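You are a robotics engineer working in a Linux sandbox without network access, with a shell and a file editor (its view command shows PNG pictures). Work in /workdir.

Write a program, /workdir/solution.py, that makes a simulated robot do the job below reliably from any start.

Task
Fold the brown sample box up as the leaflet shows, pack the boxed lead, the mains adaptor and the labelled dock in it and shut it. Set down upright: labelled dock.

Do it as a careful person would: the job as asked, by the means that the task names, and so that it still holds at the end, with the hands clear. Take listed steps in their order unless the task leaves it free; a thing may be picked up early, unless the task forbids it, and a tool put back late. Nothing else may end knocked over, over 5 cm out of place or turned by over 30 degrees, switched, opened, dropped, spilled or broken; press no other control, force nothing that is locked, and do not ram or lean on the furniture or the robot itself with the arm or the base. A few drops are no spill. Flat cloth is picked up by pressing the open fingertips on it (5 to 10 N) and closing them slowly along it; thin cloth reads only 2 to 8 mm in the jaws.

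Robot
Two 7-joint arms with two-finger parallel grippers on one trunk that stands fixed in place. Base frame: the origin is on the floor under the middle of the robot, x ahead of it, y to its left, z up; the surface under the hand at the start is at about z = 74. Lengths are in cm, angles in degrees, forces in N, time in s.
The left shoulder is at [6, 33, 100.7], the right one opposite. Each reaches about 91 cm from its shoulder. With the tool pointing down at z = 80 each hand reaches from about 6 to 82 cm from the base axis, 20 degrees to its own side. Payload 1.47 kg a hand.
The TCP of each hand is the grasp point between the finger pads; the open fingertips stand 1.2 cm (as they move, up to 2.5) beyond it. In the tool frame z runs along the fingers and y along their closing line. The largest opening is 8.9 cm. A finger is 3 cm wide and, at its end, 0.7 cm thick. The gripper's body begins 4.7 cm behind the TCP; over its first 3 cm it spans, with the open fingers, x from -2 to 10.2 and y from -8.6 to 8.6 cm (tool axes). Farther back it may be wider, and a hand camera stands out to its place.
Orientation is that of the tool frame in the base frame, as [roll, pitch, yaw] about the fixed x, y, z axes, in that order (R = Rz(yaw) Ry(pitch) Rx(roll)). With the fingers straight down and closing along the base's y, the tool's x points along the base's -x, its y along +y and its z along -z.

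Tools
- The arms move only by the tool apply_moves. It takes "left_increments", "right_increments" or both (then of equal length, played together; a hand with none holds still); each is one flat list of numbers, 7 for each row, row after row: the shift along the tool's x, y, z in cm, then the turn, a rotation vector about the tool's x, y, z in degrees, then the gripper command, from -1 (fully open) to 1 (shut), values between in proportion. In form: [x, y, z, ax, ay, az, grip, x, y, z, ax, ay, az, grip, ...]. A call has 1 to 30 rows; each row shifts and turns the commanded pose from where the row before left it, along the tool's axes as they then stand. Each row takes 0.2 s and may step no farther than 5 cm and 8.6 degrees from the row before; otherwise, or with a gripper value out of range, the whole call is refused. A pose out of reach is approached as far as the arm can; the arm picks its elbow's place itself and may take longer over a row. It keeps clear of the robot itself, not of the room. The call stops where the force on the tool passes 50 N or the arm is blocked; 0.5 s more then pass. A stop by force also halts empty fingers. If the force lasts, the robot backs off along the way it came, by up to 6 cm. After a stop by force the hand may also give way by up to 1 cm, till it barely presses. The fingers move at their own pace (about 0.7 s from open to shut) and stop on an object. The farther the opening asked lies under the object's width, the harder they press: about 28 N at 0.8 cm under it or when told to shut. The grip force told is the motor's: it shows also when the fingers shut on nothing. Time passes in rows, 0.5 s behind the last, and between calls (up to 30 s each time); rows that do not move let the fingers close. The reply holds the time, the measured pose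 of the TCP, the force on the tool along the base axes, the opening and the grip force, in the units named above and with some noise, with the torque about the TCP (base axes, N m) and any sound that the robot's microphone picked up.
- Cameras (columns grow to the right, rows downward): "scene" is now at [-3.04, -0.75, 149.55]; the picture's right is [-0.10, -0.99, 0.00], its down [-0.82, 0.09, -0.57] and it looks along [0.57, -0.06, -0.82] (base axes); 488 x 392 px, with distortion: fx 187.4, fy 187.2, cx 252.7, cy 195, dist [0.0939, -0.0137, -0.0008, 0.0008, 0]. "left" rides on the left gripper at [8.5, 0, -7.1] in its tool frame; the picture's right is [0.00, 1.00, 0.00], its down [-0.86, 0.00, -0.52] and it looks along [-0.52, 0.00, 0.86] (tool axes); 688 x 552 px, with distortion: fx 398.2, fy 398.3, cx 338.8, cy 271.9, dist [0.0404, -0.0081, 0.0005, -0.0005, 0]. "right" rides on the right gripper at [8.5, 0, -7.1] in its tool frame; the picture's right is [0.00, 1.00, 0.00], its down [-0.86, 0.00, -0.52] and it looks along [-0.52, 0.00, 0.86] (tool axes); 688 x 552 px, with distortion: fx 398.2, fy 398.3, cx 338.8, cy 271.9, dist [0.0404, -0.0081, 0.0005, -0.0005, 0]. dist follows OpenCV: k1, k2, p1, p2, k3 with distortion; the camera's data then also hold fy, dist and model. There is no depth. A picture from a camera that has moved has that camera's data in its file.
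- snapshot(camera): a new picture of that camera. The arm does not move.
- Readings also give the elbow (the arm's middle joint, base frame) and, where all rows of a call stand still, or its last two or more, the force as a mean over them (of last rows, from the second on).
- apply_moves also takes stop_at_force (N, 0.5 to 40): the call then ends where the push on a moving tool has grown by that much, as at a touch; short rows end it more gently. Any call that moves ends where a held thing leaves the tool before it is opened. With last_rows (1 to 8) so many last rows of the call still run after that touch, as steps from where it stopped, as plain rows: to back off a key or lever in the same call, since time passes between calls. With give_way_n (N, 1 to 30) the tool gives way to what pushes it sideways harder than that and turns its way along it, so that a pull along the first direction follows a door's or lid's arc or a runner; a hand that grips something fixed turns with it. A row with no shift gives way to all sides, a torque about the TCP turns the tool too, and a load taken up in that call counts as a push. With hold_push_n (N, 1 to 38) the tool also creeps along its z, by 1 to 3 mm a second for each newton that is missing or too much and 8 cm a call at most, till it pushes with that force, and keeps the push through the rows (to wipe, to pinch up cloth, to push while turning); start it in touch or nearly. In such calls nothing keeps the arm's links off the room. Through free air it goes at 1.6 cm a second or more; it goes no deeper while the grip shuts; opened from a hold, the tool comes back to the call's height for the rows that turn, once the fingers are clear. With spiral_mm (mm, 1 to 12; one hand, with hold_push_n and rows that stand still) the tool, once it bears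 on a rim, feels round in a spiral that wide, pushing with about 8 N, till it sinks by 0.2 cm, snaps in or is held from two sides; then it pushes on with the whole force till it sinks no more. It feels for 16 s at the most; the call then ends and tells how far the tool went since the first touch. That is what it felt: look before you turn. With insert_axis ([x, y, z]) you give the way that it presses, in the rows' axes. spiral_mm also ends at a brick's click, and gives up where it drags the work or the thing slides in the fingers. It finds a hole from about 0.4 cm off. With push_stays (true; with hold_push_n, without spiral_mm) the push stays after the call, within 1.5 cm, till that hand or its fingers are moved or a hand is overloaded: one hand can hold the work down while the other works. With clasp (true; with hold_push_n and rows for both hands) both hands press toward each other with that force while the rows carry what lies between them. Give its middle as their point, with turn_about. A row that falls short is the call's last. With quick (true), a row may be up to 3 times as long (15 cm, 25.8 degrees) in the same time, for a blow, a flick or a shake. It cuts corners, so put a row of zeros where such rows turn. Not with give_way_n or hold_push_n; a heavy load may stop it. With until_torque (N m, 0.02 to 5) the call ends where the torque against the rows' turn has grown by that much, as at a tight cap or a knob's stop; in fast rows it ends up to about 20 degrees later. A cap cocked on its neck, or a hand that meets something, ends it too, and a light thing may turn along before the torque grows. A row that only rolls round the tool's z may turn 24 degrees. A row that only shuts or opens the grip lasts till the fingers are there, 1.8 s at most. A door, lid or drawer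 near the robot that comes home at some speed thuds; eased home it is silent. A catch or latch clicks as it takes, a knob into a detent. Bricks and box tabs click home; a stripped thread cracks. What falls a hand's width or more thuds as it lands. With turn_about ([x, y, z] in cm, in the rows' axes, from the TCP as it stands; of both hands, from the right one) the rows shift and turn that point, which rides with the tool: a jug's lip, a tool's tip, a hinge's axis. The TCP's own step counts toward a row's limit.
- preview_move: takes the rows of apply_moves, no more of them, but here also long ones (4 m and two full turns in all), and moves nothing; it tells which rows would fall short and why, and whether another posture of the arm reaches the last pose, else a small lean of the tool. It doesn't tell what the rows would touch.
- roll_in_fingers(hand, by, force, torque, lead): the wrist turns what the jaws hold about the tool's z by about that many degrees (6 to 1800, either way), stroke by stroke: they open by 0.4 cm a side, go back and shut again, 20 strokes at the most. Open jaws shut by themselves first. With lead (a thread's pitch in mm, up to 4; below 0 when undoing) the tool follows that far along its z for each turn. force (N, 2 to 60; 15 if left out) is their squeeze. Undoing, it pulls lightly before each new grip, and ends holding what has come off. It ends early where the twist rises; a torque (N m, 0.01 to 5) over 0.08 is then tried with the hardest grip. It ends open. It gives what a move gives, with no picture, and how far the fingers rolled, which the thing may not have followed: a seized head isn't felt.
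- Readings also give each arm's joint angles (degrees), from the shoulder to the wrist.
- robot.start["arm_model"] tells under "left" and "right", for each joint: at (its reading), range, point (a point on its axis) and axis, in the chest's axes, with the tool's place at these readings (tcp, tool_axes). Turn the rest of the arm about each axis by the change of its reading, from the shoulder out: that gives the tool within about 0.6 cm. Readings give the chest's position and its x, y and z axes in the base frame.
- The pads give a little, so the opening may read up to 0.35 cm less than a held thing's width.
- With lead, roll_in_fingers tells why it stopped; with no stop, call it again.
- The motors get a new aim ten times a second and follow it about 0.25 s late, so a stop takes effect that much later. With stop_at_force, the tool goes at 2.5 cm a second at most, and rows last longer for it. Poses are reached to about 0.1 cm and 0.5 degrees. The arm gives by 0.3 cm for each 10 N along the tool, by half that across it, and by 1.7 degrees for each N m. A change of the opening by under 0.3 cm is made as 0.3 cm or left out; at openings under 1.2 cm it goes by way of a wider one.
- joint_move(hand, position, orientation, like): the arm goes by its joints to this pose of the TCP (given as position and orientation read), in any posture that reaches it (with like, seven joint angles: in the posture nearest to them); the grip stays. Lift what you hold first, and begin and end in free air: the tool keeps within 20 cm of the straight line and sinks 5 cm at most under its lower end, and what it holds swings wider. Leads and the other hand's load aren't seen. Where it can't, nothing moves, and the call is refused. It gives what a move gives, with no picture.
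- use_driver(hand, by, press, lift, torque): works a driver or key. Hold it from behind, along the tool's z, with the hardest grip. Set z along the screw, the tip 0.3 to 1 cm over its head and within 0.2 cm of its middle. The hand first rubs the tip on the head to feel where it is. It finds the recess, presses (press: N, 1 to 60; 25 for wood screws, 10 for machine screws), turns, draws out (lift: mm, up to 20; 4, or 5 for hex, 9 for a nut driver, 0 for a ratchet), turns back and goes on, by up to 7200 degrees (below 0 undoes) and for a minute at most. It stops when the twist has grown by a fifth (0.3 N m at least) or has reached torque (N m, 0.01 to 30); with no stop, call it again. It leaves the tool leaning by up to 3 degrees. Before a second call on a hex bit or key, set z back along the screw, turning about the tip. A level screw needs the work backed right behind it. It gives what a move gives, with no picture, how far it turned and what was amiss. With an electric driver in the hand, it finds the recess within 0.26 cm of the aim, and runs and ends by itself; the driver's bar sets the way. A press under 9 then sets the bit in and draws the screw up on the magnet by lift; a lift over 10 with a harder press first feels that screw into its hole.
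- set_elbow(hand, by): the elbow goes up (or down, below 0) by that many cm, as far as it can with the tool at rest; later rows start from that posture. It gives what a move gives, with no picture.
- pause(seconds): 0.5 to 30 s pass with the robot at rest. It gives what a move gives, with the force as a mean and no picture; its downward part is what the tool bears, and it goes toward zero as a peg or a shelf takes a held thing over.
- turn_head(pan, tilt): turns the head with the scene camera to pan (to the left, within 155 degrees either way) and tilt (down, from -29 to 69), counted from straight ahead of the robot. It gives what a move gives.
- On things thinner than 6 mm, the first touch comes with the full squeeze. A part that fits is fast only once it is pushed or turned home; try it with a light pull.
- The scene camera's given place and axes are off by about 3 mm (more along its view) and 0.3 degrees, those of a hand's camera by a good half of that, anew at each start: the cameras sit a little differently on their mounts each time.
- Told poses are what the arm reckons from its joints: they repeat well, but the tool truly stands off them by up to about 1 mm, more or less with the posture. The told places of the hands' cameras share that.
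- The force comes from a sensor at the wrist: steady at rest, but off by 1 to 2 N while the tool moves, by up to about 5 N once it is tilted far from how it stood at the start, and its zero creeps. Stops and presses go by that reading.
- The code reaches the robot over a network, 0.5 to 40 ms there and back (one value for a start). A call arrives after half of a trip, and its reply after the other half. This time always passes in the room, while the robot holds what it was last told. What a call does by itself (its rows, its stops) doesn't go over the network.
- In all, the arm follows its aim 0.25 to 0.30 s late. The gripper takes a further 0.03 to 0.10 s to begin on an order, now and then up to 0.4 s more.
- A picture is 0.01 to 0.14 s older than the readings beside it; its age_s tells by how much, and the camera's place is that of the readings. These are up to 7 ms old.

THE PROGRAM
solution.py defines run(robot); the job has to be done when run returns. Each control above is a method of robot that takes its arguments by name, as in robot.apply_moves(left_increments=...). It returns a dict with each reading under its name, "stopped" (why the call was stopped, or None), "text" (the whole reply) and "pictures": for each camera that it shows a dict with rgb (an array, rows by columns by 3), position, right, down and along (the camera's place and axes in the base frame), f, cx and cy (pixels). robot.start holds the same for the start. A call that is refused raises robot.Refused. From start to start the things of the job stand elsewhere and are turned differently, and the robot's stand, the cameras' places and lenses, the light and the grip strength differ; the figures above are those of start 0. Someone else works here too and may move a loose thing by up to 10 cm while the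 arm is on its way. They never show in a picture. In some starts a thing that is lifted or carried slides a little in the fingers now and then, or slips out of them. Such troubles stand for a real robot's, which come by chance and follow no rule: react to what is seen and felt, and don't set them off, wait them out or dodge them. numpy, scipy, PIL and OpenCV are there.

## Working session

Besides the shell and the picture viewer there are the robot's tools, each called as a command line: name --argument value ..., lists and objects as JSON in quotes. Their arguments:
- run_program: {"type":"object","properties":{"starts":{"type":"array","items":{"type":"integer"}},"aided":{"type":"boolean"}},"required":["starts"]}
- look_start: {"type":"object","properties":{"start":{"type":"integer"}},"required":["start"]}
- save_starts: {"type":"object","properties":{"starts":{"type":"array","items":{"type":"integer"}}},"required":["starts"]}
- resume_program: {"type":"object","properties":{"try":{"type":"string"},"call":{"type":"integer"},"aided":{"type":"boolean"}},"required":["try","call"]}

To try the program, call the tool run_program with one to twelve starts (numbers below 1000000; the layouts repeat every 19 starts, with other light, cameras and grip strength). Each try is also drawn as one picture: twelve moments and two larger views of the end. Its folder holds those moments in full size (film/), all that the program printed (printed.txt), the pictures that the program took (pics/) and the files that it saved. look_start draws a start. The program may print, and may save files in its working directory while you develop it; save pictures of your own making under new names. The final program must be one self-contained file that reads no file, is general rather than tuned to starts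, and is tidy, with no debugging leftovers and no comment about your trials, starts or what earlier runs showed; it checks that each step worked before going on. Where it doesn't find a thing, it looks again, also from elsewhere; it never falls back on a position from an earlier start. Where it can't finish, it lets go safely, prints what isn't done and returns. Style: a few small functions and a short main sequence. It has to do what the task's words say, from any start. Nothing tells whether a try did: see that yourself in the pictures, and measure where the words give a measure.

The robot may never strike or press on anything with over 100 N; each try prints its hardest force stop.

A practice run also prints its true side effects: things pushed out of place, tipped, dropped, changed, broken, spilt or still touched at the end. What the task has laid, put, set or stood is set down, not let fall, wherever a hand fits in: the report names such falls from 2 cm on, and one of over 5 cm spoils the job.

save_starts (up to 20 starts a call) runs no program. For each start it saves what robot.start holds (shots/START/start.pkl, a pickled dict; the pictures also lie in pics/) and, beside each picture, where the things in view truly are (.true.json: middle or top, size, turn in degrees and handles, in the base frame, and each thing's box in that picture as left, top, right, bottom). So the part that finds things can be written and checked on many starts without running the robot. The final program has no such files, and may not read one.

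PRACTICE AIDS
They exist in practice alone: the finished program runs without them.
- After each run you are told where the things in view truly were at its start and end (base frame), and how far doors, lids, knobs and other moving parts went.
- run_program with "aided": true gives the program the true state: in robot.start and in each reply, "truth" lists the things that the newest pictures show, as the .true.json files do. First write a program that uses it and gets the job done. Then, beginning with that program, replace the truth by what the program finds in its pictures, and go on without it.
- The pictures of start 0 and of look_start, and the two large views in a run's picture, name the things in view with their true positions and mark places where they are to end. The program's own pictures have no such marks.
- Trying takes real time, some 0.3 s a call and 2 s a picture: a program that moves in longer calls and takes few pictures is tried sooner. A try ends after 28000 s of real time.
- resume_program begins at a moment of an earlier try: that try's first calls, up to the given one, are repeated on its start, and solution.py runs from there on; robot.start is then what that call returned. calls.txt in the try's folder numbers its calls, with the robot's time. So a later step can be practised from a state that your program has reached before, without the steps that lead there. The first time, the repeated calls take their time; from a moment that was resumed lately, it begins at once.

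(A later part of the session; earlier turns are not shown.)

run_program --starts '[171,172,174,175,178,179,181,182,184,189]' --aided true

```text
start 171: the program ran to its end; ended at 1186 s after 544 calls; force stops 1, the hardest at 50 N; side effects: none; picture: runs/086_start171/film.png
truly, at the start (base frame, cm): brown sample box middle [54.1, 20.8, 74.1], turned 145.0 degrees; boxed lead middle [50.1, -39.2, 75.4], turned 157.0 degrees; brown sample box inside top [54.0, 20.7, 74.3], turned 145.0 degrees; mains adaptor middle [53.5, -31.8, 75.7], turned 152.0 degrees; labelled dock middle [57.1, -24.1, 76.8], turned 159.0 degrees; brown sample box back wall middle [47.3, 11.2, 74.1], turned to -0.0 degrees (shut 90.0, open 0.0); brown sample box right back ear middle [35.9, 19.9, 74.1], turned to 0.0 degrees (shut 90.0, open 0.0); brown sample box lid middle [40.8, 1.9, 74.1], turned to 0.0 degrees (shut 90.0, open 0.0); brown sample box right lid wing middle [29.8, 9.2, 74.1], turned to 0.0 degrees (shut 90.0, open 0.0); brown sample box right side middle [42.4, 29.1, 74.1], turned to 0.0 degrees (shut 90.0, open 0.0); brown sample box left back ear middle [59.3, 3.4, 74.1], turned to 0.0 degrees (shut 90.0, open 0.0); brown sample box left lid wing middle [51.3, -6.0, 74.1], turned to 0.0 degrees (shut 90.0, open 0.0); brown sample box left side middle [65.8, 12.6, 74.1], turned to 0.0 degrees (shut 90.0, open 0.0); brown sample box lid flap middle [34.5, -6.9, 74.1], turned to -0.0 degrees (shut 90.0, open 0.0); yellow tray middle [53.5, -31.8, 74.6], turned 155.0 degrees; brown sample box front wall middle [60.9, 30.5, 74.1], turned to -0.0 degrees (shut 90.0, open 0.0)
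truly, at the end (base frame, cm): yellow tray middle [53.6, -31.8, 74.6], turned 155.0 degrees; brown sample box wall top middle [43.5, 29.2, 80.4], turned to 94.2 degrees (shut 90.0, open 0.0); brown sample box front wall middle [43.5, 29.6, 77.3], turned to 89.6 degrees (shut 90.0, open 0.0); brown sample box inner wall middle [43.5, 28.9, 77.3], turned to 86.1 degrees (shut 90.0, open 0.0); brown sample box lid flap middle [43.5, 28.5, 77.1], turned to 84.6 degrees (shut 90.0, open 0.0); polishing cloth middle [84.4, -42.8, 76.2], its own corners [[84.2, -40.5, 74.3], [74.8, -43.6, 74.1], [86.6, -39.5, 79.1], [95.9, -44.1, 74.1]], 19% lying open; brown sample box lid middle [43.3, 20.2, 80.1], turned to 94.2 degrees (shut 90.0, open 0.0)
truly, parts that move: brown sample box back wall turns from 90 (shut) to 0 (open) degrees: -0 at the start, -1 to 90.5 on the way, 88.1 at the end; brown sample box right back ear turns from 90 (shut) to 0 (open) degrees: 0 at the start, -44.5 to 144.5 on the way, 89.5 at the end; brown sample box lid turns from 90 (shut) to 0 (open) degrees: 0 at the start, -1.3 to 94.2 on the way, 94.2 at the end; brown sample box right lid wing turns from 90 (shut) to 0 (open) degrees: 0 at the start, 0 to 152.9 on the way, 89.8 at the end; brown sample box right side turns from 90 (shut) to 0 (open) degrees: 0 at the start, 0 to 151.1 on the way, 89.7 at the end; brown sample box left back ear turns from 90 (shut) to 0 (open) degrees: 0 at the start, -27.9 to 145 on the way, 89.5 at the end; brown sample box left lid wing turns from 90 (shut) to 0 (open) degrees: 0 at the start, 0 to 156 on the way, 91.6 at the end; brown sample box left side turns from 90 (shut) to 0 (open) degrees: 0 at the start, 0 to 147 on the way, 89.7 at the end
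Not yet: stopped in row 4 (left hand): the force on the tool passed its limit at 50 N (the readings are from after the stop); the commanded pose is now the measured one
Not yet: it does not stay as it should
DONE
t=1186 calls=544 (43.5,20.9,88.4) err(0.2,0.0,-0.6) tilt 0/0 fr=88/90 to=90/94 in=90/86 ba=88/88 li=91/94 fl=87/85 s+=91/90 w+=90/90 e++=86/90 e-+=86/90 s-=91/90 w-=93/92 e+-=86/90 e--=87/90

start 172: the program ran to its end; ended at 1084 s after 483 calls; force stops 0; side effects: none; picture: runs/086_start172/film.png
truly, at the start (base frame, cm): brown sample box middle [39.6, 22.0, 74.1], turned -161.0 degrees; boxed lead middle [55.9, -24.7, 75.4], turned -52.0 degrees; brown sample box inside top [39.6, 21.9, 74.3], turned -161.0 degrees; mains adaptor middle [49.2, -29.5, 75.7], turned -57.0 degrees; labelled dock middle [42.4, -34.5, 76.8], turned -50.0 degrees; yellow tray middle [49.2, -29.5, 74.6], turned -54.0 degrees; brown sample box back wall middle [43.4, 10.8, 74.1], turned to -0.0 degrees (shut 90.0, open 0.0); brown sample box right back ear middle [29.7, 6.7, 74.1], turned to 0.0 degrees (shut 90.0, open 0.0); brown sample box lid middle [47.1, 0.2, 74.1], turned to 0.0 degrees (shut 90.0, open 0.0); brown sample box right side middle [26.0, 17.3, 74.1], turned to 0.0 degrees (shut 90.0, open 0.0); brown sample box lid flap middle [50.7, -10.1, 74.1], turned to -0.0 degrees (shut 90.0, open 0.0); brown sample box right lid wing middle [34.8, -4.5, 74.1], turned to 0.0 degrees (shut 90.0, open 0.0); brown sample box left back ear middle [56.8, 16.1, 74.1], turned to 0.0 degrees (shut 90.0, open 0.0); brown sample box left lid wing middle [59.7, 4.1, 74.1], turned to 0.0 degrees (shut 90.0, open 0.0); brown sample box left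 side middle [53.1, 26.7, 74.1], turned to 0.0 degrees (shut 90.0, open 0.0); brown sample box front wall middle [35.7, 33.2, 74.1], turned to -0.0 degrees (shut 90.0, open 0.0)
truly, at the end (base frame, cm): yellow tray middle [49.3, -29.5, 74.6], turned -54.0 degrees; brown sample box wall top middle [43.2, 29.6, 80.4], turned to 93.4 degrees (shut 90.0, open 0.0); brown sample box front wall middle [43.2, 30.0, 77.3], turned to 89.6 degrees (shut 90.0, open 0.0); brown sample box inner wall middle [43.2, 29.3, 77.3], turned to 86.9 degrees (shut 90.0, open 0.0); polishing cloth middle [79.4, -42.8, 76.2], its own corners [[79.2, -40.5, 74.3], [69.8, -43.6, 74.1], [81.6, -39.5, 79.1], [90.9, -44.0, 74.1]], 19% lying open; brown sample box lid flap middle [43.2, 28.8, 77.1], turned to 84.8 degrees (shut 90.0, open 0.0); brown sample box lid middle [43.1, 20.6, 80.1], turned to 94.0 degrees (shut 90.0, open 0.0); grey t-shirt middle [77.8, 56.6, 78.4], its own corners (two of the hem, then the upper outer ends) [[78.5, 47.3, 74.3], [75.9, 57.7, 74.2], [90.2, 48.6, 75.2], [71.8, 49.8, 74.1]], the middle of its top edge [80.9, 67.6, 74.4], 12% lying open; brown sample box right side middle [31.9, 21.4, 77.3], turned to 89.6 degrees (shut 90.0, open 0.0)
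truly, parts that move: brown sample box back wall turns from 90 (shut) to 0 (open) degrees: -0 at the start, -0.8 to 90.5 on the way, 88.1 at the end; brown sample box right back ear turns from 90 (shut) to 0 (open) degrees: 0 at the start, -52 to 142.2 on the way, 89.5 at the end; brown sample box lid turns from 90 (shut) to 0 (open) degrees: 0 at the start, -1.3 to 94 on the way, 94 at the end; brown sample box right side turns from 90 (shut) to 0 (open) degrees: 0 at the start, 0 to 153.1 on the way, 89.6 at the end; brown sample box lid flap turns from 90 (shut) to 0 (open) degrees: -0 at the start, -0 to 113.1 on the way, 84.8 at the end; brown sample box right lid wing turns from 90 (shut) to 0 (open) degrees: 0 at the start, 0 to 153.9 on the way, 90.3 at the end; brown sample box left back ear turns from 90 (shut) to 0 (open) degrees: 0 at the start, -27.9 to 143.3 on the way, 89.5 at the end; brown sample box left lid wing turns from 90 (shut) to 0 (open) degrees: 0 at the start, 0 to 154.7 on the way, 90.8 at the end
DONE
t=1084 calls=483 (43.2,21.4,89.4) err(0.1,0.1,-0.6) tilt 0/0 fr=90/90 to=90/93 in=90/87 ba=88/88 li=91/94 fl=87/85 s+=89/90 w+=90/90 e++=86/90 e-+=87/90 s-=90/90 w-=92/91 e+-=86/90 e--=85/90

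start 174: the program ran to its end; ended at 1097 s after 497 calls; force stops 0; side effects: none; picture: runs/086_start174/film.png
truly, at the start (base frame, cm): brown sample box middle [47.6, 16.8, 74.1], turned -151.0 degrees; boxed lead middle [41.6, -42.3, 75.4], turned 121.0 degrees; brown sample box inside top [47.7, 16.6, 74.3], turned -151.0 degrees; mains adaptor middle [48.8, -38.3, 75.7], turned 116.0 degrees; labelled dock middle [56.3, -34.3, 76.8], turned 123.0 degrees; yellow tray middle [48.8, -38.3, 74.6], turned 119.0 degrees; brown sample box back wall middle [53.3, 6.4, 74.1], turned to -0.0 degrees (shut 90.0, open 0.0); brown sample box right back ear middle [40.5, 0.0, 74.1], turned to 0.0 degrees (shut 90.0, open 0.0); brown sample box right side middle [35.0, 9.9, 74.1], turned to 0.0 degrees (shut 90.0, open 0.0); brown sample box right lid wing middle [47.5, -10.1, 74.1], turned to 0.0 degrees (shut 90.0, open 0.0); brown sample box lid middle [58.8, -3.4, 74.1], turned to 0.0 degrees (shut 90.0, open 0.0); brown sample box left back ear middle [65.5, 13.9, 74.1], turned to 0.0 degrees (shut 90.0, open 0.0); brown sample box left side middle [60.1, 23.7, 74.1], turned to 0.0 degrees (shut 90.0, open 0.0); brown sample box front wall middle [41.8, 27.1, 74.1], turned to -0.0 degrees (shut 90.0, open 0.0); brown sample box right front ear middle [29.6, 19.7, 74.1], turned to -0.0 degrees (shut 90.0, open 0.0); brown sample box lid flap middle [64.0, -12.9, 74.1], turned to -0.0 degrees (shut 90.0, open 0.0)
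truly, at the end (base frame, cm): yellow tray middle [48.8, -38.4, 74.6], turned 118.0 degrees; brown sample box wall top middle [43.4, 29.1, 80.4], turned to 94.9 degrees (shut 90.0, open 0.0); brown sample box front wall middle [43.4, 29.4, 77.3], turned to 89.6 degrees (shut 90.0, open 0.0); brown sample box inner wall middle [43.4, 28.8, 77.3], turned to 85.5 degrees (shut 90.0, open 0.0); brown sample box lid flap middle [43.4, 28.3, 77.1], turned to 84.7 degrees (shut 90.0, open 0.0); polishing cloth middle [84.4, -47.8, 76.2], its own corners [[84.2, -45.5, 74.3], [74.8, -48.6, 74.1], [86.6, -44.5, 79.1], [95.9, -49.1, 74.1]], 19% lying open; brown sample box lid middle [43.2, 20.0, 80.1], turned to 94.0 degrees (shut 90.0, open 0.0)
truly, parts that move: brown sample box back wall turns from 90 (shut) to 0 (open) degrees: -0 at the start, -7 to 90.5 on the way, 88.1 at the end; brown sample box right back ear turns from 90 (shut) to 0 (open) degrees: 0 at the start, -49.7 to 142.2 on the way, 89.5 at the end; brown sample box right side turns from 90 (shut) to 0 (open) degrees: 0 at the start, 0 to 152.5 on the way, 89.8 at the end; brown sample box right lid wing turns from 90 (shut) to 0 (open) degrees: 0 at the start, 0 to 154.3 on the way, 90.5 at the end; brown sample box lid turns from 90 (shut) to 0 (open) degrees: 0 at the start, -1.5 to 94 on the way, 94 at the end; brown sample box left back ear turns from 90 (shut) to 0 (open) degrees: 0 at the start, -27.5 to 141.6 on the way, 89.5 at the end; brown sample box left side turns from 90 (shut) to 0 (open) degrees: 0 at the start, 0 to 146.4 on the way, 89.8 at the end; brown sample box front wall turns from 90 (shut) to 0 (open) degrees: -0 at the start, -0 to 90.4 on the way, 89.6 at the end
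Not yet: stopped in row 5 (right hand): the held thing left the tool; the commanded pose is now the measured one
DONE
t=1097 calls=497 (43.3,20.7,88.7) err(0.1,0.0,-0.3) tilt 0/0 fr=89/90 to=90/95 in=90/86 ba=88/88 li=91/94 fl=87/85 s+=90/90 w+=91/90 e++=86/90 e-+=86/90 s-=90/90 w-=91/90 e+-=86/90 e--=85/90

start 175: the program ran to its end; ended at 1095 s after 492 calls; force stops 0; side effects: none; picture: runs/086_start175/film.png
truly, at the start (base frame, cm): brown sample box middle [47.7, 21.6, 74.1], turned -176.0 degrees; boxed lead middle [46.5, -40.1, 75.4], turned -144.0 degrees; brown sample box inside top [47.7, 21.5, 74.3], turned -176.0 degrees; mains adaptor middle [41.9, -33.3, 75.7], turned -149.0 degrees; labelled dock middle [37.1, -26.3, 76.8], turned -142.0 degrees; yellow tray middle [41.9, -33.3, 74.6], turned -146.0 degrees; brown sample box lid flap middle [50.1, -12.3, 74.1], turned to -0.0 degrees (shut 90.0, open 0.0); brown sample box right lid wing middle [36.2, -2.8, 74.1], turned to 0.0 degrees (shut 90.0, open 0.0); brown sample box right back ear middle [34.2, 9.4, 74.1], turned to 0.0 degrees (shut 90.0, open 0.0); brown sample box lid middle [49.3, -1.4, 74.1], turned to 0.0 degrees (shut 90.0, open 0.0); brown sample box back wall middle [48.5, 9.8, 74.1], turned to -0.0 degrees (shut 90.0, open 0.0); polishing cloth middle [74.4, -42.8, 76.2], its own corners [[74.2, -40.4, 74.3], [64.8, -43.6, 74.1], [76.6, -39.5, 79.1], [85.9, -44.0, 74.1]], 19% lying open; brown sample box right side middle [33.4, 20.6, 74.1], turned to 0.0 degrees (shut 90.0, open 0.0); brown sample box left lid wing middle [62.5, -0.9, 74.1], turned to 0.0 degrees (shut 90.0, open 0.0); brown sample box left back ear middle [62.8, 11.4, 74.1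], turned to 0.0 degrees (shut 90.0, open 0.0); brown sample box right front ear middle [32.6, 31.9, 74.1], turned to -0.0 degrees (shut 90.0, open 0.0)
truly, at the end (base frame, cm): yellow tray middle [41.9, -33.3, 74.6], turned -146.0 degrees; polishing cloth middle [74.4, -42.8, 76.2], its own corners [[74.2, -40.4, 74.3], [64.8, -43.6, 74.1], [76.6, -39.5, 79.1], [85.9, -44.0, 74.1]], 19% lying open; brown sample box wall top middle [43.2, 29.1, 80.4], turned to 94.4 degrees (shut 90.0, open 0.0); brown sample box front wall middle [43.2, 29.5, 77.3], turned to 89.6 degrees (shut 90.0, open 0.0); brown sample box inner wall middle [43.2, 28.8, 77.3], turned to 85.9 degrees (shut 90.0, open 0.0); brown sample box lid flap middle [43.2, 28.3, 77.1], turned to 84.6 degrees (shut 90.0, open 0.0); grey t-shirt middle [72.7, 56.7, 78.4], its own corners (two of the hem, then the upper outer ends) [[73.5, 47.3, 74.3], [70.9, 57.7, 74.2], [85.2, 48.6, 75.2], [66.8, 49.9, 74.1]], the middle of its top edge [75.9, 67.6, 74.4], 12% lying open; brown sample box lid middle [43.2, 20.1, 80.1], turned to 94.2 degrees (shut 90.0, open 0.0)
truly, parts that move: brown sample box lid flap turns from 90 (shut) to 0 (open) degrees: -0 at the start, -0 to 110.6 on the way, 84.6 at the end; brown sample box right lid wing turns from 90 (shut) to 0 (open) degrees: 0 at the start, 0 to 153.8 on the way, 90 at the end; brown sample box right back ear turns from 90 (shut) to 0 (open) degrees: 0 at the start, -52.6 to 143 on the way, 89.5 at the end; brown sample box lid turns from 90 (shut) to 0 (open) degrees: 0 at the start, -1.3 to 94.2 on the way, 94.2 at the end; brown sample box back wall turns from 90 (shut) to 0 (open) degrees: -0 at the start, -6.1 to 90.5 on the way, 88.1 at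 the end; brown sample box right side turns from 90 (shut) to 0 (open) degrees: 0 at the start, 0 to 153.3 on the way, 89.8 at the end; brown sample box left lid wing turns from 90 (shut) to 0 (open) degrees: 0 at the start, 0 to 154.9 on the way, 90.8 at the end; brown sample box left back ear turns from 90 (shut) to 0 (open) degrees: 0 at the start, -29.9 to 144.6 on the way, 89.5 at the end
DONE
t=1095 calls=492 (43.2,20.7,90.0) err(0.0,-0.1,0.0) tilt 0/0 fr=88/90 to=90/94 in=90/86 ba=88/88 li=91/94 fl=87/85 s+=90/90 w+=90/90 e++=86/90 e-+=87/90 s-=90/90 w-=91/91 e+-=86/90 e--=87/90

start 178: the program ran to its end; ended at 1090 s after 479 calls; force stops 0; side effects: none; picture: runs/086_start178/film.png
truly, at the start (base frame, cm): brown sample box middle [53.5, 25.0, 74.1], turned 178.0 degrees; boxed lead middle [59.9, -33.2, 75.4], turned -141.0 degrees; brown sample box inside top [53.4, 24.8, 74.3], turned 178.0 degrees; mains adaptor middle [55.0, -26.6, 75.7], turned -146.0 degrees; labelled dock middle [49.9, -19.8, 76.8], turned -139.0 degrees; brown sample box left side middle [67.8, 24.6, 74.1], turned to 0.0 degrees (shut 90.0, open 0.0); brown sample box back wall middle [53.1, 13.2, 74.1], turned to -0.0 degrees (shut 90.0, open 0.0); brown sample box front wall middle [53.8, 36.8, 74.1], turned to -0.0 degrees (shut 90.0, open 0.0); brown sample box wall top middle [53.9, 40.3, 74.1], turned to -0.0 degrees (shut 90.0, open 0.0); brown sample box left back ear middle [67.4, 13.3, 74.1], turned to 0.0 degrees (shut 90.0, open 0.0); brown sample box left front ear middle [68.1, 35.9, 74.1], turned to -0.0 degrees (shut 90.0, open 0.0); brown sample box right side middle [39.1, 25.4, 74.1], turned to 0.0 degrees (shut 90.0, open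 0.0); brown sample box inner wall middle [54.0, 43.7, 74.1], turned to -0.0 degrees (shut 90.0, open 0.0); brown sample box right back ear middle [38.8, 14.1, 74.1], turned to 0.0 degrees (shut 90.0, open 0.0); brown sample box right front ear middle [39.5, 36.6, 74.1], turned to -0.0 degrees (shut 90.0, open 0.0); brown sample box lid middle [52.8, 1.9, 74.1], turned to 0.0 degrees (shut 90.0, open 0.0)
truly, at the end (base frame, cm): yellow tray middle [55.0, -26.6, 74.6], turned -143.0 degrees; brown sample box wall top middle [43.4, 29.2, 80.4], turned to 94.7 degrees (shut 90.0, open 0.0); brown sample box front wall middle [43.4, 29.6, 77.3], turned to 89.6 degrees (shut 90.0, open 0.0); brown sample box inner wall middle [43.4, 28.9, 77.3], turned to 85.6 degrees (shut 90.0, open 0.0); brown sample box lid flap middle [43.4, 28.5, 77.1], turned to 84.6 degrees (shut 90.0, open 0.0); polishing cloth middle [84.4, -37.8, 76.2], its own corners [[84.2, -35.5, 74.3], [74.8, -38.6, 74.1], [86.6, -34.5, 79.1], [95.9, -39.1, 74.1]], 19% lying open; brown sample box lid middle [43.2, 20.2, 80.1], turned to 94.2 degrees (shut 90.0, open 0.0)
truly, parts that move: brown sample box left side turns from 90 (shut) to 0 (open) degrees: 0 at the start, 0 to 147 on the way, 89.8 at the end; brown sample box back wall turns from 90 (shut) to 0 (open) degrees: -0 at the start, -6.3 to 90.4 on the way, 88.1 at the end; brown sample box front wall turns from 90 (shut) to 0 (open) degrees: -0 at the start, -0.5 to 90.4 on the way, 89.6 at the end; brown sample box wall top turns from 90 (shut) to 0 (open) degrees: -0 at the start, -0.1 to 98.2 on the way, 94.7 at the end; brown sample box left back ear turns from 90 (shut) to 0 (open) degrees: 0 at the start, -27.9 to 145.1 on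 the way, 89.5 at the end; brown sample box left front ear turns from 90 (shut) to 0 (open) degrees: -0 at the start, -27.9 to 142.9 on the way, 89.6 at the end; brown sample box right side turns from 90 (shut) to 0 (open) degrees: 0 at the start, 0 to 152.5 on the way, 89.8 at the end; brown sample box inner wall turns from 90 (shut) to 0 (open) degrees: -0 at the start, -0 to 109.6 on the way, 85.6 at the end
DONE
t=1090 calls=479 (43.3,20.9,88.6) err(0.1,0.0,-0.4) tilt 0/0 fr=90/90 to=90/95 in=90/86 ba=88/88 li=91/94 fl=87/85 s+=93/90 w+=91/90 e++=86/90 e-+=86/90 s-=90/90 w-=92/91 e+-=86/90 e--=87/90

start 179: the program ran to its end; ended at 1139 s after 511 calls; force stops 0; side effects: none; picture: runs/086_start179/film.png
truly, at the start (base frame, cm): brown sample box middle [35.4, 20.0, 74.1], turned 179.0 degrees; boxed lead middle [29.3, -26.8, 75.4], turned 2.0 degrees; brown sample box inside top [35.4, 19.8, 74.3], turned 179.0 degrees; polishing cloth middle [74.4, -42.8, 76.2], its own corners [[74.2, -40.4, 74.3], [64.8, -43.6, 74.1], [76.6, -39.5, 79.1], [85.9, -44.0, 74.1]], 19% lying open; yellow tray middle [29.3, -35.0, 74.6], turned 0.0 degrees; brown sample box back wall middle [35.1, 8.2, 74.1], turned to -0.0 degrees (shut 90.0, open 0.0); brown sample box lid middle [34.8, -3.1, 74.1], turned to 0.0 degrees (shut 90.0, open 0.0); brown sample box left lid wing middle [47.9, -3.9, 74.1], turned to 0.0 degrees (shut 90.0, open 0.0); brown sample box left back ear middle [49.4, 8.4, 74.1], turned to 0.0 degrees (shut 90.0, open 0.0); brown sample box lid flap middle [34.5, -14.0, 74.1], turned to -0.0 degrees (shut 90.0, open 0.0); brown sample box right lid wing middle [21.6, -3.2, 74.1], turned to 0.0 degrees (shut 90.0, open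 0.0); brown sample box right back ear middle [20.8, 9.1, 74.1], turned to 0.0 degrees (shut 90.0, open 0.0); brown sample box left side middle [49.7, 19.6, 74.1], turned to 0.0 degrees (shut 90.0, open 0.0); brown sample box right side middle [21.1, 20.4, 74.1], turned to -0.0 degrees (shut 90.0, open 0.0); brown sample box front wall middle [35.7, 31.8, 74.1], turned to -0.0 degrees (shut 90.0, open 0.0); brown sample box left front ear middle [50.0, 30.9, 74.1], turned to -0.0 degrees (shut 90.0, open 0.0)
truly, at the end (base frame, cm): polishing cloth middle [74.4, -42.8, 76.2], its own corners [[74.2, -40.4, 74.3], [64.8, -43.6, 74.1], [76.6, -39.5, 79.1], [85.9, -44.0, 74.1]], 19% lying open; brown sample box wall top middle [43.3, 28.9, 80.4], turned to 94.4 degrees (shut 90.0, open 0.0); yellow tray middle [29.3, -35.0, 74.6], turned 0.0 degrees; brown sample box front wall middle [43.3, 29.2, 77.3], turned to 89.6 degrees (shut 90.0, open 0.0); brown sample box inner wall middle [43.3, 28.6, 77.3], turned to 86.0 degrees (shut 90.0, open 0.0); brown sample box lid flap middle [43.3, 28.1, 77.1], turned to 84.7 degrees (shut 90.0, open 0.0); grey t-shirt middle [72.7, 56.7, 78.4], its own corners (two of the hem, then the upper outer ends) [[73.5, 47.3, 74.3], [70.9, 57.7, 74.2], [85.2, 48.6, 75.2], [66.8, 49.9, 74.1]], the middle of its top edge [75.9, 67.6, 74.4], 12% lying open; box leaflet middle [81.4, -4.2, 87.3], turned -73.0 degrees; brown sample box lid middle [43.2, 19.8, 80.1], turned to 94.0 degrees (shut 90.0, open 0.0)
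truly, parts that move: brown sample box back wall turns from 90 (shut) to 0 (open) degrees: -0 at the start, -6 to 90.5 on the way, 88.1 at the end; brown sample box lid turns from 90 (shut) to 0 (open) degrees: 0 at the start, -1.5 to 94.1 on the way, 94 at the end; brown sample box left lid wing turns from 90 (shut) to 0 (open) degrees: 0 at the start, 0 to 154.7 on the way, 90.7 at the end; brown sample box left back ear turns from 90 (shut) to 0 (open) degrees: 0 at the start, -27.9 to 142.3 on the way, 89.5 at the end; brown sample box lid flap turns from 90 (shut) to 0 (open) degrees: -0 at the start, -0 to 111 on the way, 84.7 at the end; brown sample box right lid wing turns from 90 (shut) to 0 (open) degrees: 0 at the start, 0 to 154 on the way, 90.3 at the end; brown sample box right back ear turns from 90 (shut) to 0 (open) degrees: 0 at the start, -41.7 to 142.9 on the way, 89.6 at the end; brown sample box left side turns from 90 (shut) to 0 (open) degrees: 0 at the start, 0 to 147.1 on the way, 89.8 at the end
DONE
t=1139 calls=511 (43.3,20.6,89.6) err(0.1,0.1,0.6) tilt 0/0 fr=88/90 to=90/94 in=90/86 ba=88/88 li=91/94 fl=87/85 s+=90/90 w+=90/90 e++=86/90 e-+=87/90 s-=89/90 w-=91/91 e+-=86/90 e--=87/90

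start 181: the program ran to its end; ended at 1188 s after 543 calls; force stops 0; side effects: none; picture: runs/086_start181/film.png
truly, at the start (base frame, cm): brown sample box middle [57.1, 26.4, 74.1], turned -20.0 degrees; boxed lead middle [58.2, -38.2, 75.4], turned -167.0 degrees; brown sample box inside top [57.1, 26.5, 74.3], turned -20.0 degrees; mains adaptor middle [56.7, -30.2, 75.7], turned -172.0 degrees; labelled dock middle [55.1, -21.8, 76.8], turned -165.0 degrees; brown sample box left front ear middle [39.7, 20.8, 74.1], turned to -0.0 degrees (shut 90.0, open 0.0); brown sample box wall top middle [51.7, 12.0, 74.1], turned to 0.0 degrees (shut 90.0, open 0.0); brown sample box front wall middle [52.9, 15.3, 74.1], turned to -0.0 degrees (shut 90.0, open 0.0); brown sample box inner wall middle [50.5, 8.8, 74.1], turned to 0.0 degrees (shut 90.0, open 0.0); brown sample box left side middle [43.6, 31.3, 74.1], turned to 0.0 degrees (shut 90.0, open 0.0); brown sample box right front ear middle [66.5, 10.8, 74.1], turned to -0.0 degrees (shut 90.0, open 0.0); yellow tray middle [56.7, -30.2, 74.6], turned -169.0 degrees; brown sample box left back ear middle [47.6, 41.9, 74.1], turned to 0.0 degrees (shut 90.0, open 0.0); brown sample box right side middle [70.5, 21.4, 74.1], turned to 0.0 degrees (shut 90.0, open 0.0); brown sample box back wall middle [61.2, 37.4, 74.1], turned to -0.0 degrees (shut 90.0, open 0.0); brown sample box right back ear middle [74.4, 31.9, 74.1], turned to 0.0 degrees (shut 90.0, open 0.0)
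truly, at the end (base frame, cm): brown sample box middle [46.4, 2.6, 74.1], turned 1.0 degrees; boxed lead middle [50.1, 2.5, 75.3], turned -89.0 degrees; brown sample box inside top [46.4, 2.8, 74.3], turned 1.0 degrees; mains adaptor middle [42.6, -1.7, 75.6], turned -89.0 degrees; labelled dock middle [42.4, 5.8, 76.7], turned -179.0 degrees; yellow tray middle [56.7, -30.2, 74.6], turned -169.0 degrees; brown sample box wall top middle [46.5, -5.7, 80.4], turned to 94.0 degrees (shut 90.0, open 0.0); brown sample box front wall middle [46.5, -6.1, 77.3], turned to 89.6 degrees (shut 90.0, open 0.0); brown sample box inner wall middle [46.5, -5.4, 77.3], turned to 86.4 degrees (shut 90.0, open 0.0); brown sample box lid middle [46.4, 3.3, 80.1], turned to 94.2 degrees (shut 90.0, open 0.0); brown sample box right side middle [57.5, 2.8, 77.3], turned to 89.7 degrees (shut 90.0, open 0.0)
truly, parts that move: brown sample box left front ear turns from 90 (shut) to 0 (open) degrees: -0 at the start, -40.1 to 145.8 on the way, 89.6 at the end; brown sample box wall top turns from 90 (shut) to 0 (open) degrees: 0 at the start, -0.1 to 97.2 on the way, 94 at the end; brown sample box front wall turns from 90 (shut) to 0 (open) degrees: -0 at the start, -6.2 to 90.6 on the way, 89.6 at the end; brown sample box inner wall turns from 90 (shut) to 0 (open) degrees: 0 at the start, 0 to 103.5 on the way, 86.4 at the end; brown sample box left side turns from 90 (shut) to 0 (open) degrees: 0 at the start, 0 to 149.8 on the way, 89.7 at the end; brown sample box right front ear turns from 90 (shut) to 0 (open) degrees: -0 at the start, -27.9 to 144.5 on the way, 89.6 at the end; brown sample box left back ear turns from 90 (shut) to 0 (open) degrees: 0 at the start, -40 to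 145.5 on the way, 89.5 at the end; brown sample box right side turns from 90 (shut) to 0 (open) degrees: 0 at the start, 0 to 147.1 on the way, 89.7 at the end
DONE
t=1188 calls=543 (46.4,2.6,-89.0) err(-0.0,0.0,0.0) tilt 0/0 fr=90/90 to=90/94 in=90/86 ba=88/88 li=91/94 fl=87/84 s+=90/90 w+=91/91 e++=86/90 e-+=88/90 s-=91/90 w-=92/91 e+-=86/90 e--=88/90

start 182: the program ran to its end; ended at 1271 s after 564 calls; force stops 0; side effects: none; picture: runs/086_start182/film.png
truly, at the start (base frame, cm): brown sample box middle [59.5, 28.0, 74.1], turned 142.0 degrees; boxed lead middle [65.7, -38.3, 75.4], turned -175.0 degrees; brown sample box inside top [59.4, 27.9, 74.3], turned 142.0 degrees; mains adaptor middle [65.3, -30.1, 75.7], turned 180.0 degrees; labelled dock middle [64.9, -21.7, 76.8], turned -173.0 degrees; yellow tray middle [65.3, -30.1, 74.6], turned -177.0 degrees; brown sample box left lid wing middle [55.6, 1.4, 74.1], turned to 0.0 degrees (shut 90.0, open 0.0); brown sample box lid middle [45.4, 9.7, 74.1], turned to -0.0 degrees (shut 90.0, open 0.0); brown sample box back wall middle [52.3, 18.6, 74.1], turned to -0.0 degrees (shut 90.0, open 0.0); brown sample box right lid wing middle [34.8, 17.4, 74.1], turned to 0.0 degrees (shut 90.0, open 0.0); brown sample box lid flap middle [38.8, 1.1, 74.1], turned to -0.0 degrees (shut 90.0, open 0.0); brown sample box right back ear middle [41.3, 27.8, 74.1], turned to 0.0 degrees (shut 90.0, open 0.0); brown sample box left back ear middle [64.0, 10.4, 74.1], turned to 0.0 degrees (shut 90.0, open 0.0); brown sample box right side middle [48.2, 36.7, 74.1], turned to 0.0 degrees (shut 90.0, open 0.0); brown sample box left side middle [70.9, 19.3, 74.1], turned to 0.0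 degrees (shut 90.0, open 0.0)
truly, at the end (base frame, cm): yellow tray middle [65.3, -30.2, 74.6], turned -177.0 degrees; brown sample box wall top middle [47.0, 25.9, 80.4], turned to 94.1 degrees (shut 90.0, open 0.0); brown sample box front wall middle [47.1, 26.3, 77.3], turned to 89.6 degrees (shut 90.0, open 0.0); brown sample box inner wall middle [47.0, 25.6, 77.3], turned to 86.3 degrees (shut 90.0, open 0.0); brown sample box lid flap middle [47.0, 25.2, 77.3], turned to 85.1 degrees (shut 90.0, open 0.0)
truly, parts that move: brown sample box left lid wing turns from 90 (shut) to 0 (open) degrees: 0 at the start, 0 to 155 on the way, 91.1 at the end; brown sample box lid turns from 90 (shut) to 0 (open) degrees: -0 at the start, -1.4 to 93.7 on the way, 93.6 at the end; brown sample box back wall turns from 90 (shut) to 0 (open) degrees: -0 at the start, -6.3 to 90.5 on the way, 88.1 at the end; brown sample box right lid wing turns from 90 (shut) to 0 (open) degrees: 0 at the start, 0 to 153.3 on the way, 90 at the end; brown sample box lid flap turns from 90 (shut) to 0 (open) degrees: -0 at the start, -0 to 115.1 on the way, 85.1 at the end; brown sample box right back ear turns from 90 (shut) to 0 (open) degrees: 0 at the start, -41.4 to 142.1 on the way, 89.5 at the end; brown sample box left back ear turns from 90 (shut) to 0 (open) degrees: 0 at the start, -27.9 to 143.9 on the way, 89.5 at the end; brown sample box right side turns from 90 (shut) to 0 (open) degrees: 0 at the start, 0 to 150.3 on the way, 89.7 at the end
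DONE
t=1271 calls=564 (46.8,17.6,88.8) err(-0.1,-0.0,-0.2) tilt 0/0 fr=88/90 to=90/94 in=90/86 ba=88/88 li=91/94 fl=87/85 s+=89/90 w+=92/90 e++=86/90 e-+=86/90 s-=89/90 w-=92/91 e+-=86/90 e--=87/90

start 184: the program ran to its end; ended at 1156 s after 512 calls; force stops 0; side effects: none; picture: runs/086_start184/film.png
truly, at the start (base frame, cm): brown sample box middle [44.6, 25.9, 74.1], turned -160.0 degrees; boxed lead middle [54.5, -23.2, 75.4], turned -57.0 degrees; brown sample box inside top [44.7, 25.8, 74.3], turned -160.0 degrees; mains adaptor middle [47.4, -27.4, 75.7], turned -62.0 degrees; labelled dock middle [40.1, -31.7, 76.8], turned -55.0 degrees; brown sample box back wall middle [48.7, 14.8, 74.1], turned to -0.0 degrees (shut 90.0, open 0.0); brown sample box right back ear middle [35.1, 10.4, 74.1], turned to 0.0 degrees (shut 90.0, open 0.0); brown sample box lid middle [52.6, 4.2, 74.1], turned to 0.0 degrees (shut 90.0, open 0.0); brown sample box right lid wing middle [40.4, -0.7, 74.1], turned to 0.0 degrees (shut 90.0, open 0.0); brown sample box right side middle [31.2, 21.0, 74.1], turned to 0.0 degrees (shut 90.0, open 0.0); brown sample box left back ear middle [61.9, 20.3, 74.1], turned to 0.0 degrees (shut 90.0, open 0.0); brown sample box left lid wing middle [65.1, 8.4, 74.1], turned to 0.0 degrees (shut 90.0, open 0.0); brown sample box lid flap middle [56.4, -6.0, 74.1], turned to -0.0 degrees (shut 90.0, open 0.0); yellow tray middle [47.4, -27.4, 74.6], turned -59.0 degrees; brown sample box left side middle [58.1, 30.9, 74.1], turned to 0.0 degrees (shut 90.0, open 0.0); brown sample box front wall middle [40.5, 37.0, 74.1], turned to -0.0 degrees (shut 90.0, open 0.0)
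truly, at the end (base frame, cm): yellow tray middle [47.4, -27.4, 74.6], turned -59.0 degrees; polishing cloth middle [74.4, -37.8, 76.2], its own corners [[74.2, -35.4, 74.3], [64.8, -38.6, 74.1], [76.6, -34.5, 79.1], [85.9, -39.0, 74.1]], 19% lying open; brown sample box wall top middle [43.1, 29.1, 80.4], turned to 94.5 degrees (shut 90.0, open 0.0); brown sample box front wall middle [43.2, 29.4, 77.3], turned to 89.6 degrees (shut 90.0, open 0.0); brown sample box inner wall middle [43.1, 28.8, 77.3], turned to 85.8 degrees (shut 90.0, open 0.0); brown sample box lid flap middle [43.1, 28.3, 77.1], turned to 84.7 degrees (shut 90.0, open 0.0); grey t-shirt middle [72.7, 61.7, 78.4], its own corners (two of the hem, then the upper outer ends) [[73.5, 52.3, 74.3], [70.9, 62.7, 74.2], [85.2, 53.6, 75.2], [66.8, 54.9, 74.1]], the middle of its top edge [75.9, 72.6, 74.4], 12% lying open; brown sample box lid middle [43.0, 20.0, 80.1], turned to 94.1 degrees (shut 90.0, open 0.0)
truly, parts that move: brown sample box back wall turns from 90 (shut) to 0 (open) degrees: -0 at the start, -6.6 to 90.5 on the way, 88.1 at the end; brown sample box right back ear turns from 90 (shut) to 0 (open) degrees: 0 at the start, -52.7 to 143.1 on the way, 89.5 at the end; brown sample box lid turns from 90 (shut) to 0 (open) degrees: 0 at the start, -1.5 to 94.1 on the way, 94.1 at the end; brown sample box right lid wing turns from 90 (shut) to 0 (open) degrees: 0 at the start, 0 to 155.2 on the way, 91.1 at the end; brown sample box right side turns from 90 (shut) to 0 (open) degrees: 0 at the start, 0 to 153.3 on the way, 89.8 at the end; brown sample box left back ear turns from 90 (shut) to 0 (open) degrees: 0 at the start, -28.1 to 143.4 on the way, 89.5 at the end; brown sample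 box left lid wing turns from 90 (shut) to 0 (open) degrees: 0 at the start, 0 to 155.7 on the way, 91.1 at the end; brown sample box lid flap turns from 90 (shut) to 0 (open) degrees: -0 at the start, -0 to 111.2 on the way, 84.7 at the end
DONE
t=1156 calls=512 (43.2,20.7,89.2) err(0.2,-0.1,0.2) tilt 0/0 fr=89/90 to=90/94 in=90/86 ba=88/88 li=91/94 fl=87/85 s+=90/90 w+=91/91 e++=87/90 e-+=85/90 s-=90/90 w-=92/91 e+-=86/90 e--=84/90

start 189: the program ran to its end; ended at 1167 s after 530 calls; force stops 0; side effects: none; picture: runs/086_start189/film.png
truly, at the start (base frame, cm): brown sample box middle [44.5, 24.1, 74.1], turned 179.0 degrees; boxed lead middle [55.5, -32.1, 75.4], turned -126.0 degrees; brown sample box inside top [44.5, 24.0, 74.3], turned 179.0 degrees; mains adaptor middle [49.1, -27.0, 75.7], turned -131.0 degrees; labelled dock middle [42.5, -21.7, 76.8], turned -124.0 degrees; brown sample box back wall middle [44.2, 12.3, 74.1], turned to -0.0 degrees (shut 90.0, open 0.0); yellow tray middle [49.1, -27.0, 74.6], turned -128.0 degrees; brown sample box lid flap middle [43.6, -9.8, 74.1], turned to -0.0 degrees (shut 90.0, open 0.0); brown sample box right back ear middle [29.9, 13.2, 74.1], turned to 0.0 degrees (shut 90.0, open 0.0); brown sample box right side middle [30.2, 24.5, 74.1], turned to 0.0 degrees (shut 90.0, open 0.0); brown sample box lid middle [43.9, 1.0, 74.1], turned to 0.0 degrees (shut 90.0, open 0.0); brown sample box left back ear middle [58.5, 12.5, 74.1], turned to 0.0 degrees (shut 90.0, open 0.0); brown sample box left side middle [58.8, 23.8, 74.1], turned to 0.0 degrees (shut 90.0, open 0.0); brown sample box front wall middle [44.8, 35.9, 74.1], turned to -0.0 degrees (shut 90.0, open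 0.0); brown sample box right lid wing middle [30.7, 0.9, 74.1], turned to 0.0 degrees (shut 90.0, open 0.0); brown sample box left lid wing middle [57.0, 0.3, 74.1], turned to 0.0 degrees (shut 90.0, open 0.0)
truly, at the end (base frame, cm): yellow tray middle [49.1, -27.0, 74.6], turned -129.0 degrees; polishing cloth middle [74.4, -37.8, 76.2], its own corners [[74.2, -35.5, 74.3], [64.8, -38.6, 74.1], [76.6, -34.5, 79.1], [85.9, -39.0, 74.1]], 19% lying open; brown sample box wall top middle [43.4, 29.4, 80.4], turned to 94.3 degrees (shut 90.0, open 0.0); brown sample box front wall middle [43.4, 29.7, 77.3], turned to 89.6 degrees (shut 90.0, open 0.0); brown sample box inner wall middle [43.4, 29.1, 77.3], turned to 86.1 degrees (shut 90.0, open 0.0); brown sample box lid flap middle [43.4, 28.6, 77.2], turned to 84.8 degrees (shut 90.0, open 0.0); grey t-shirt middle [72.8, 61.6, 78.4], its own corners (two of the hem, then the upper outer ends) [[73.5, 52.3, 74.3], [70.9, 62.7, 74.2], [85.2, 53.6, 75.2], [66.8, 54.8, 74.1]], the middle of its top edge [75.9, 72.6, 74.4], 12% lying open; brown sample box lid middle [43.3, 20.3, 80.2], turned to 93.9 degrees (shut 90.0, open 0.0)
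truly, parts that move: brown sample box back wall turns from 90 (shut) to 0 (open) degrees: -0 at the start, -0.2 to 90.4 on the way, 88.1 at the end; brown sample box lid flap turns from 90 (shut) to 0 (open) degrees: -0 at the start, -0 to 113.3 on the way, 84.8 at the end; brown sample box right back ear turns from 90 (shut) to 0 (open) degrees: 0 at the start, -42.6 to 143.5 on the way, 89.5 at the end; brown sample box right side turns from 90 (shut) to 0 (open) degrees: 0 at the start, 0 to 150.6 on the way, 89.8 at the end; brown sample box lid turns from 90 (shut) to 0 (open) degrees: 0 at the start, -1.2 to 93.9 on the way, 93.9 at the end; brown sample box left back ear turns from 90 (shut) to 0 (open) degrees: 0 at the start, -36.2 to 142.8 on the way, 89.5 at the end; brown sample box left side turns from 90 (shut) to 0 (open) degrees: 0 at the start, 0 to 149.1 on the way, 89.8 at the end; brown sample box front wall turns from 90 (shut) to 0 (open) degrees: -0 at the start, -0 to 90.6 on the way, 89.6 at the end
DONE
t=1167 calls=530 (43.3,21.1,89.3) err(-0.0,0.1,0.3) tilt 0/0 fr=89/90 to=90/94 in=90/86 ba=88/88 li=91/94 fl=87/85 s+=90/90 w+=90/90 e++=86/90 e-+=86/90 s-=90/90 w-=92/92 e+-=88/90 e--=87/90
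```

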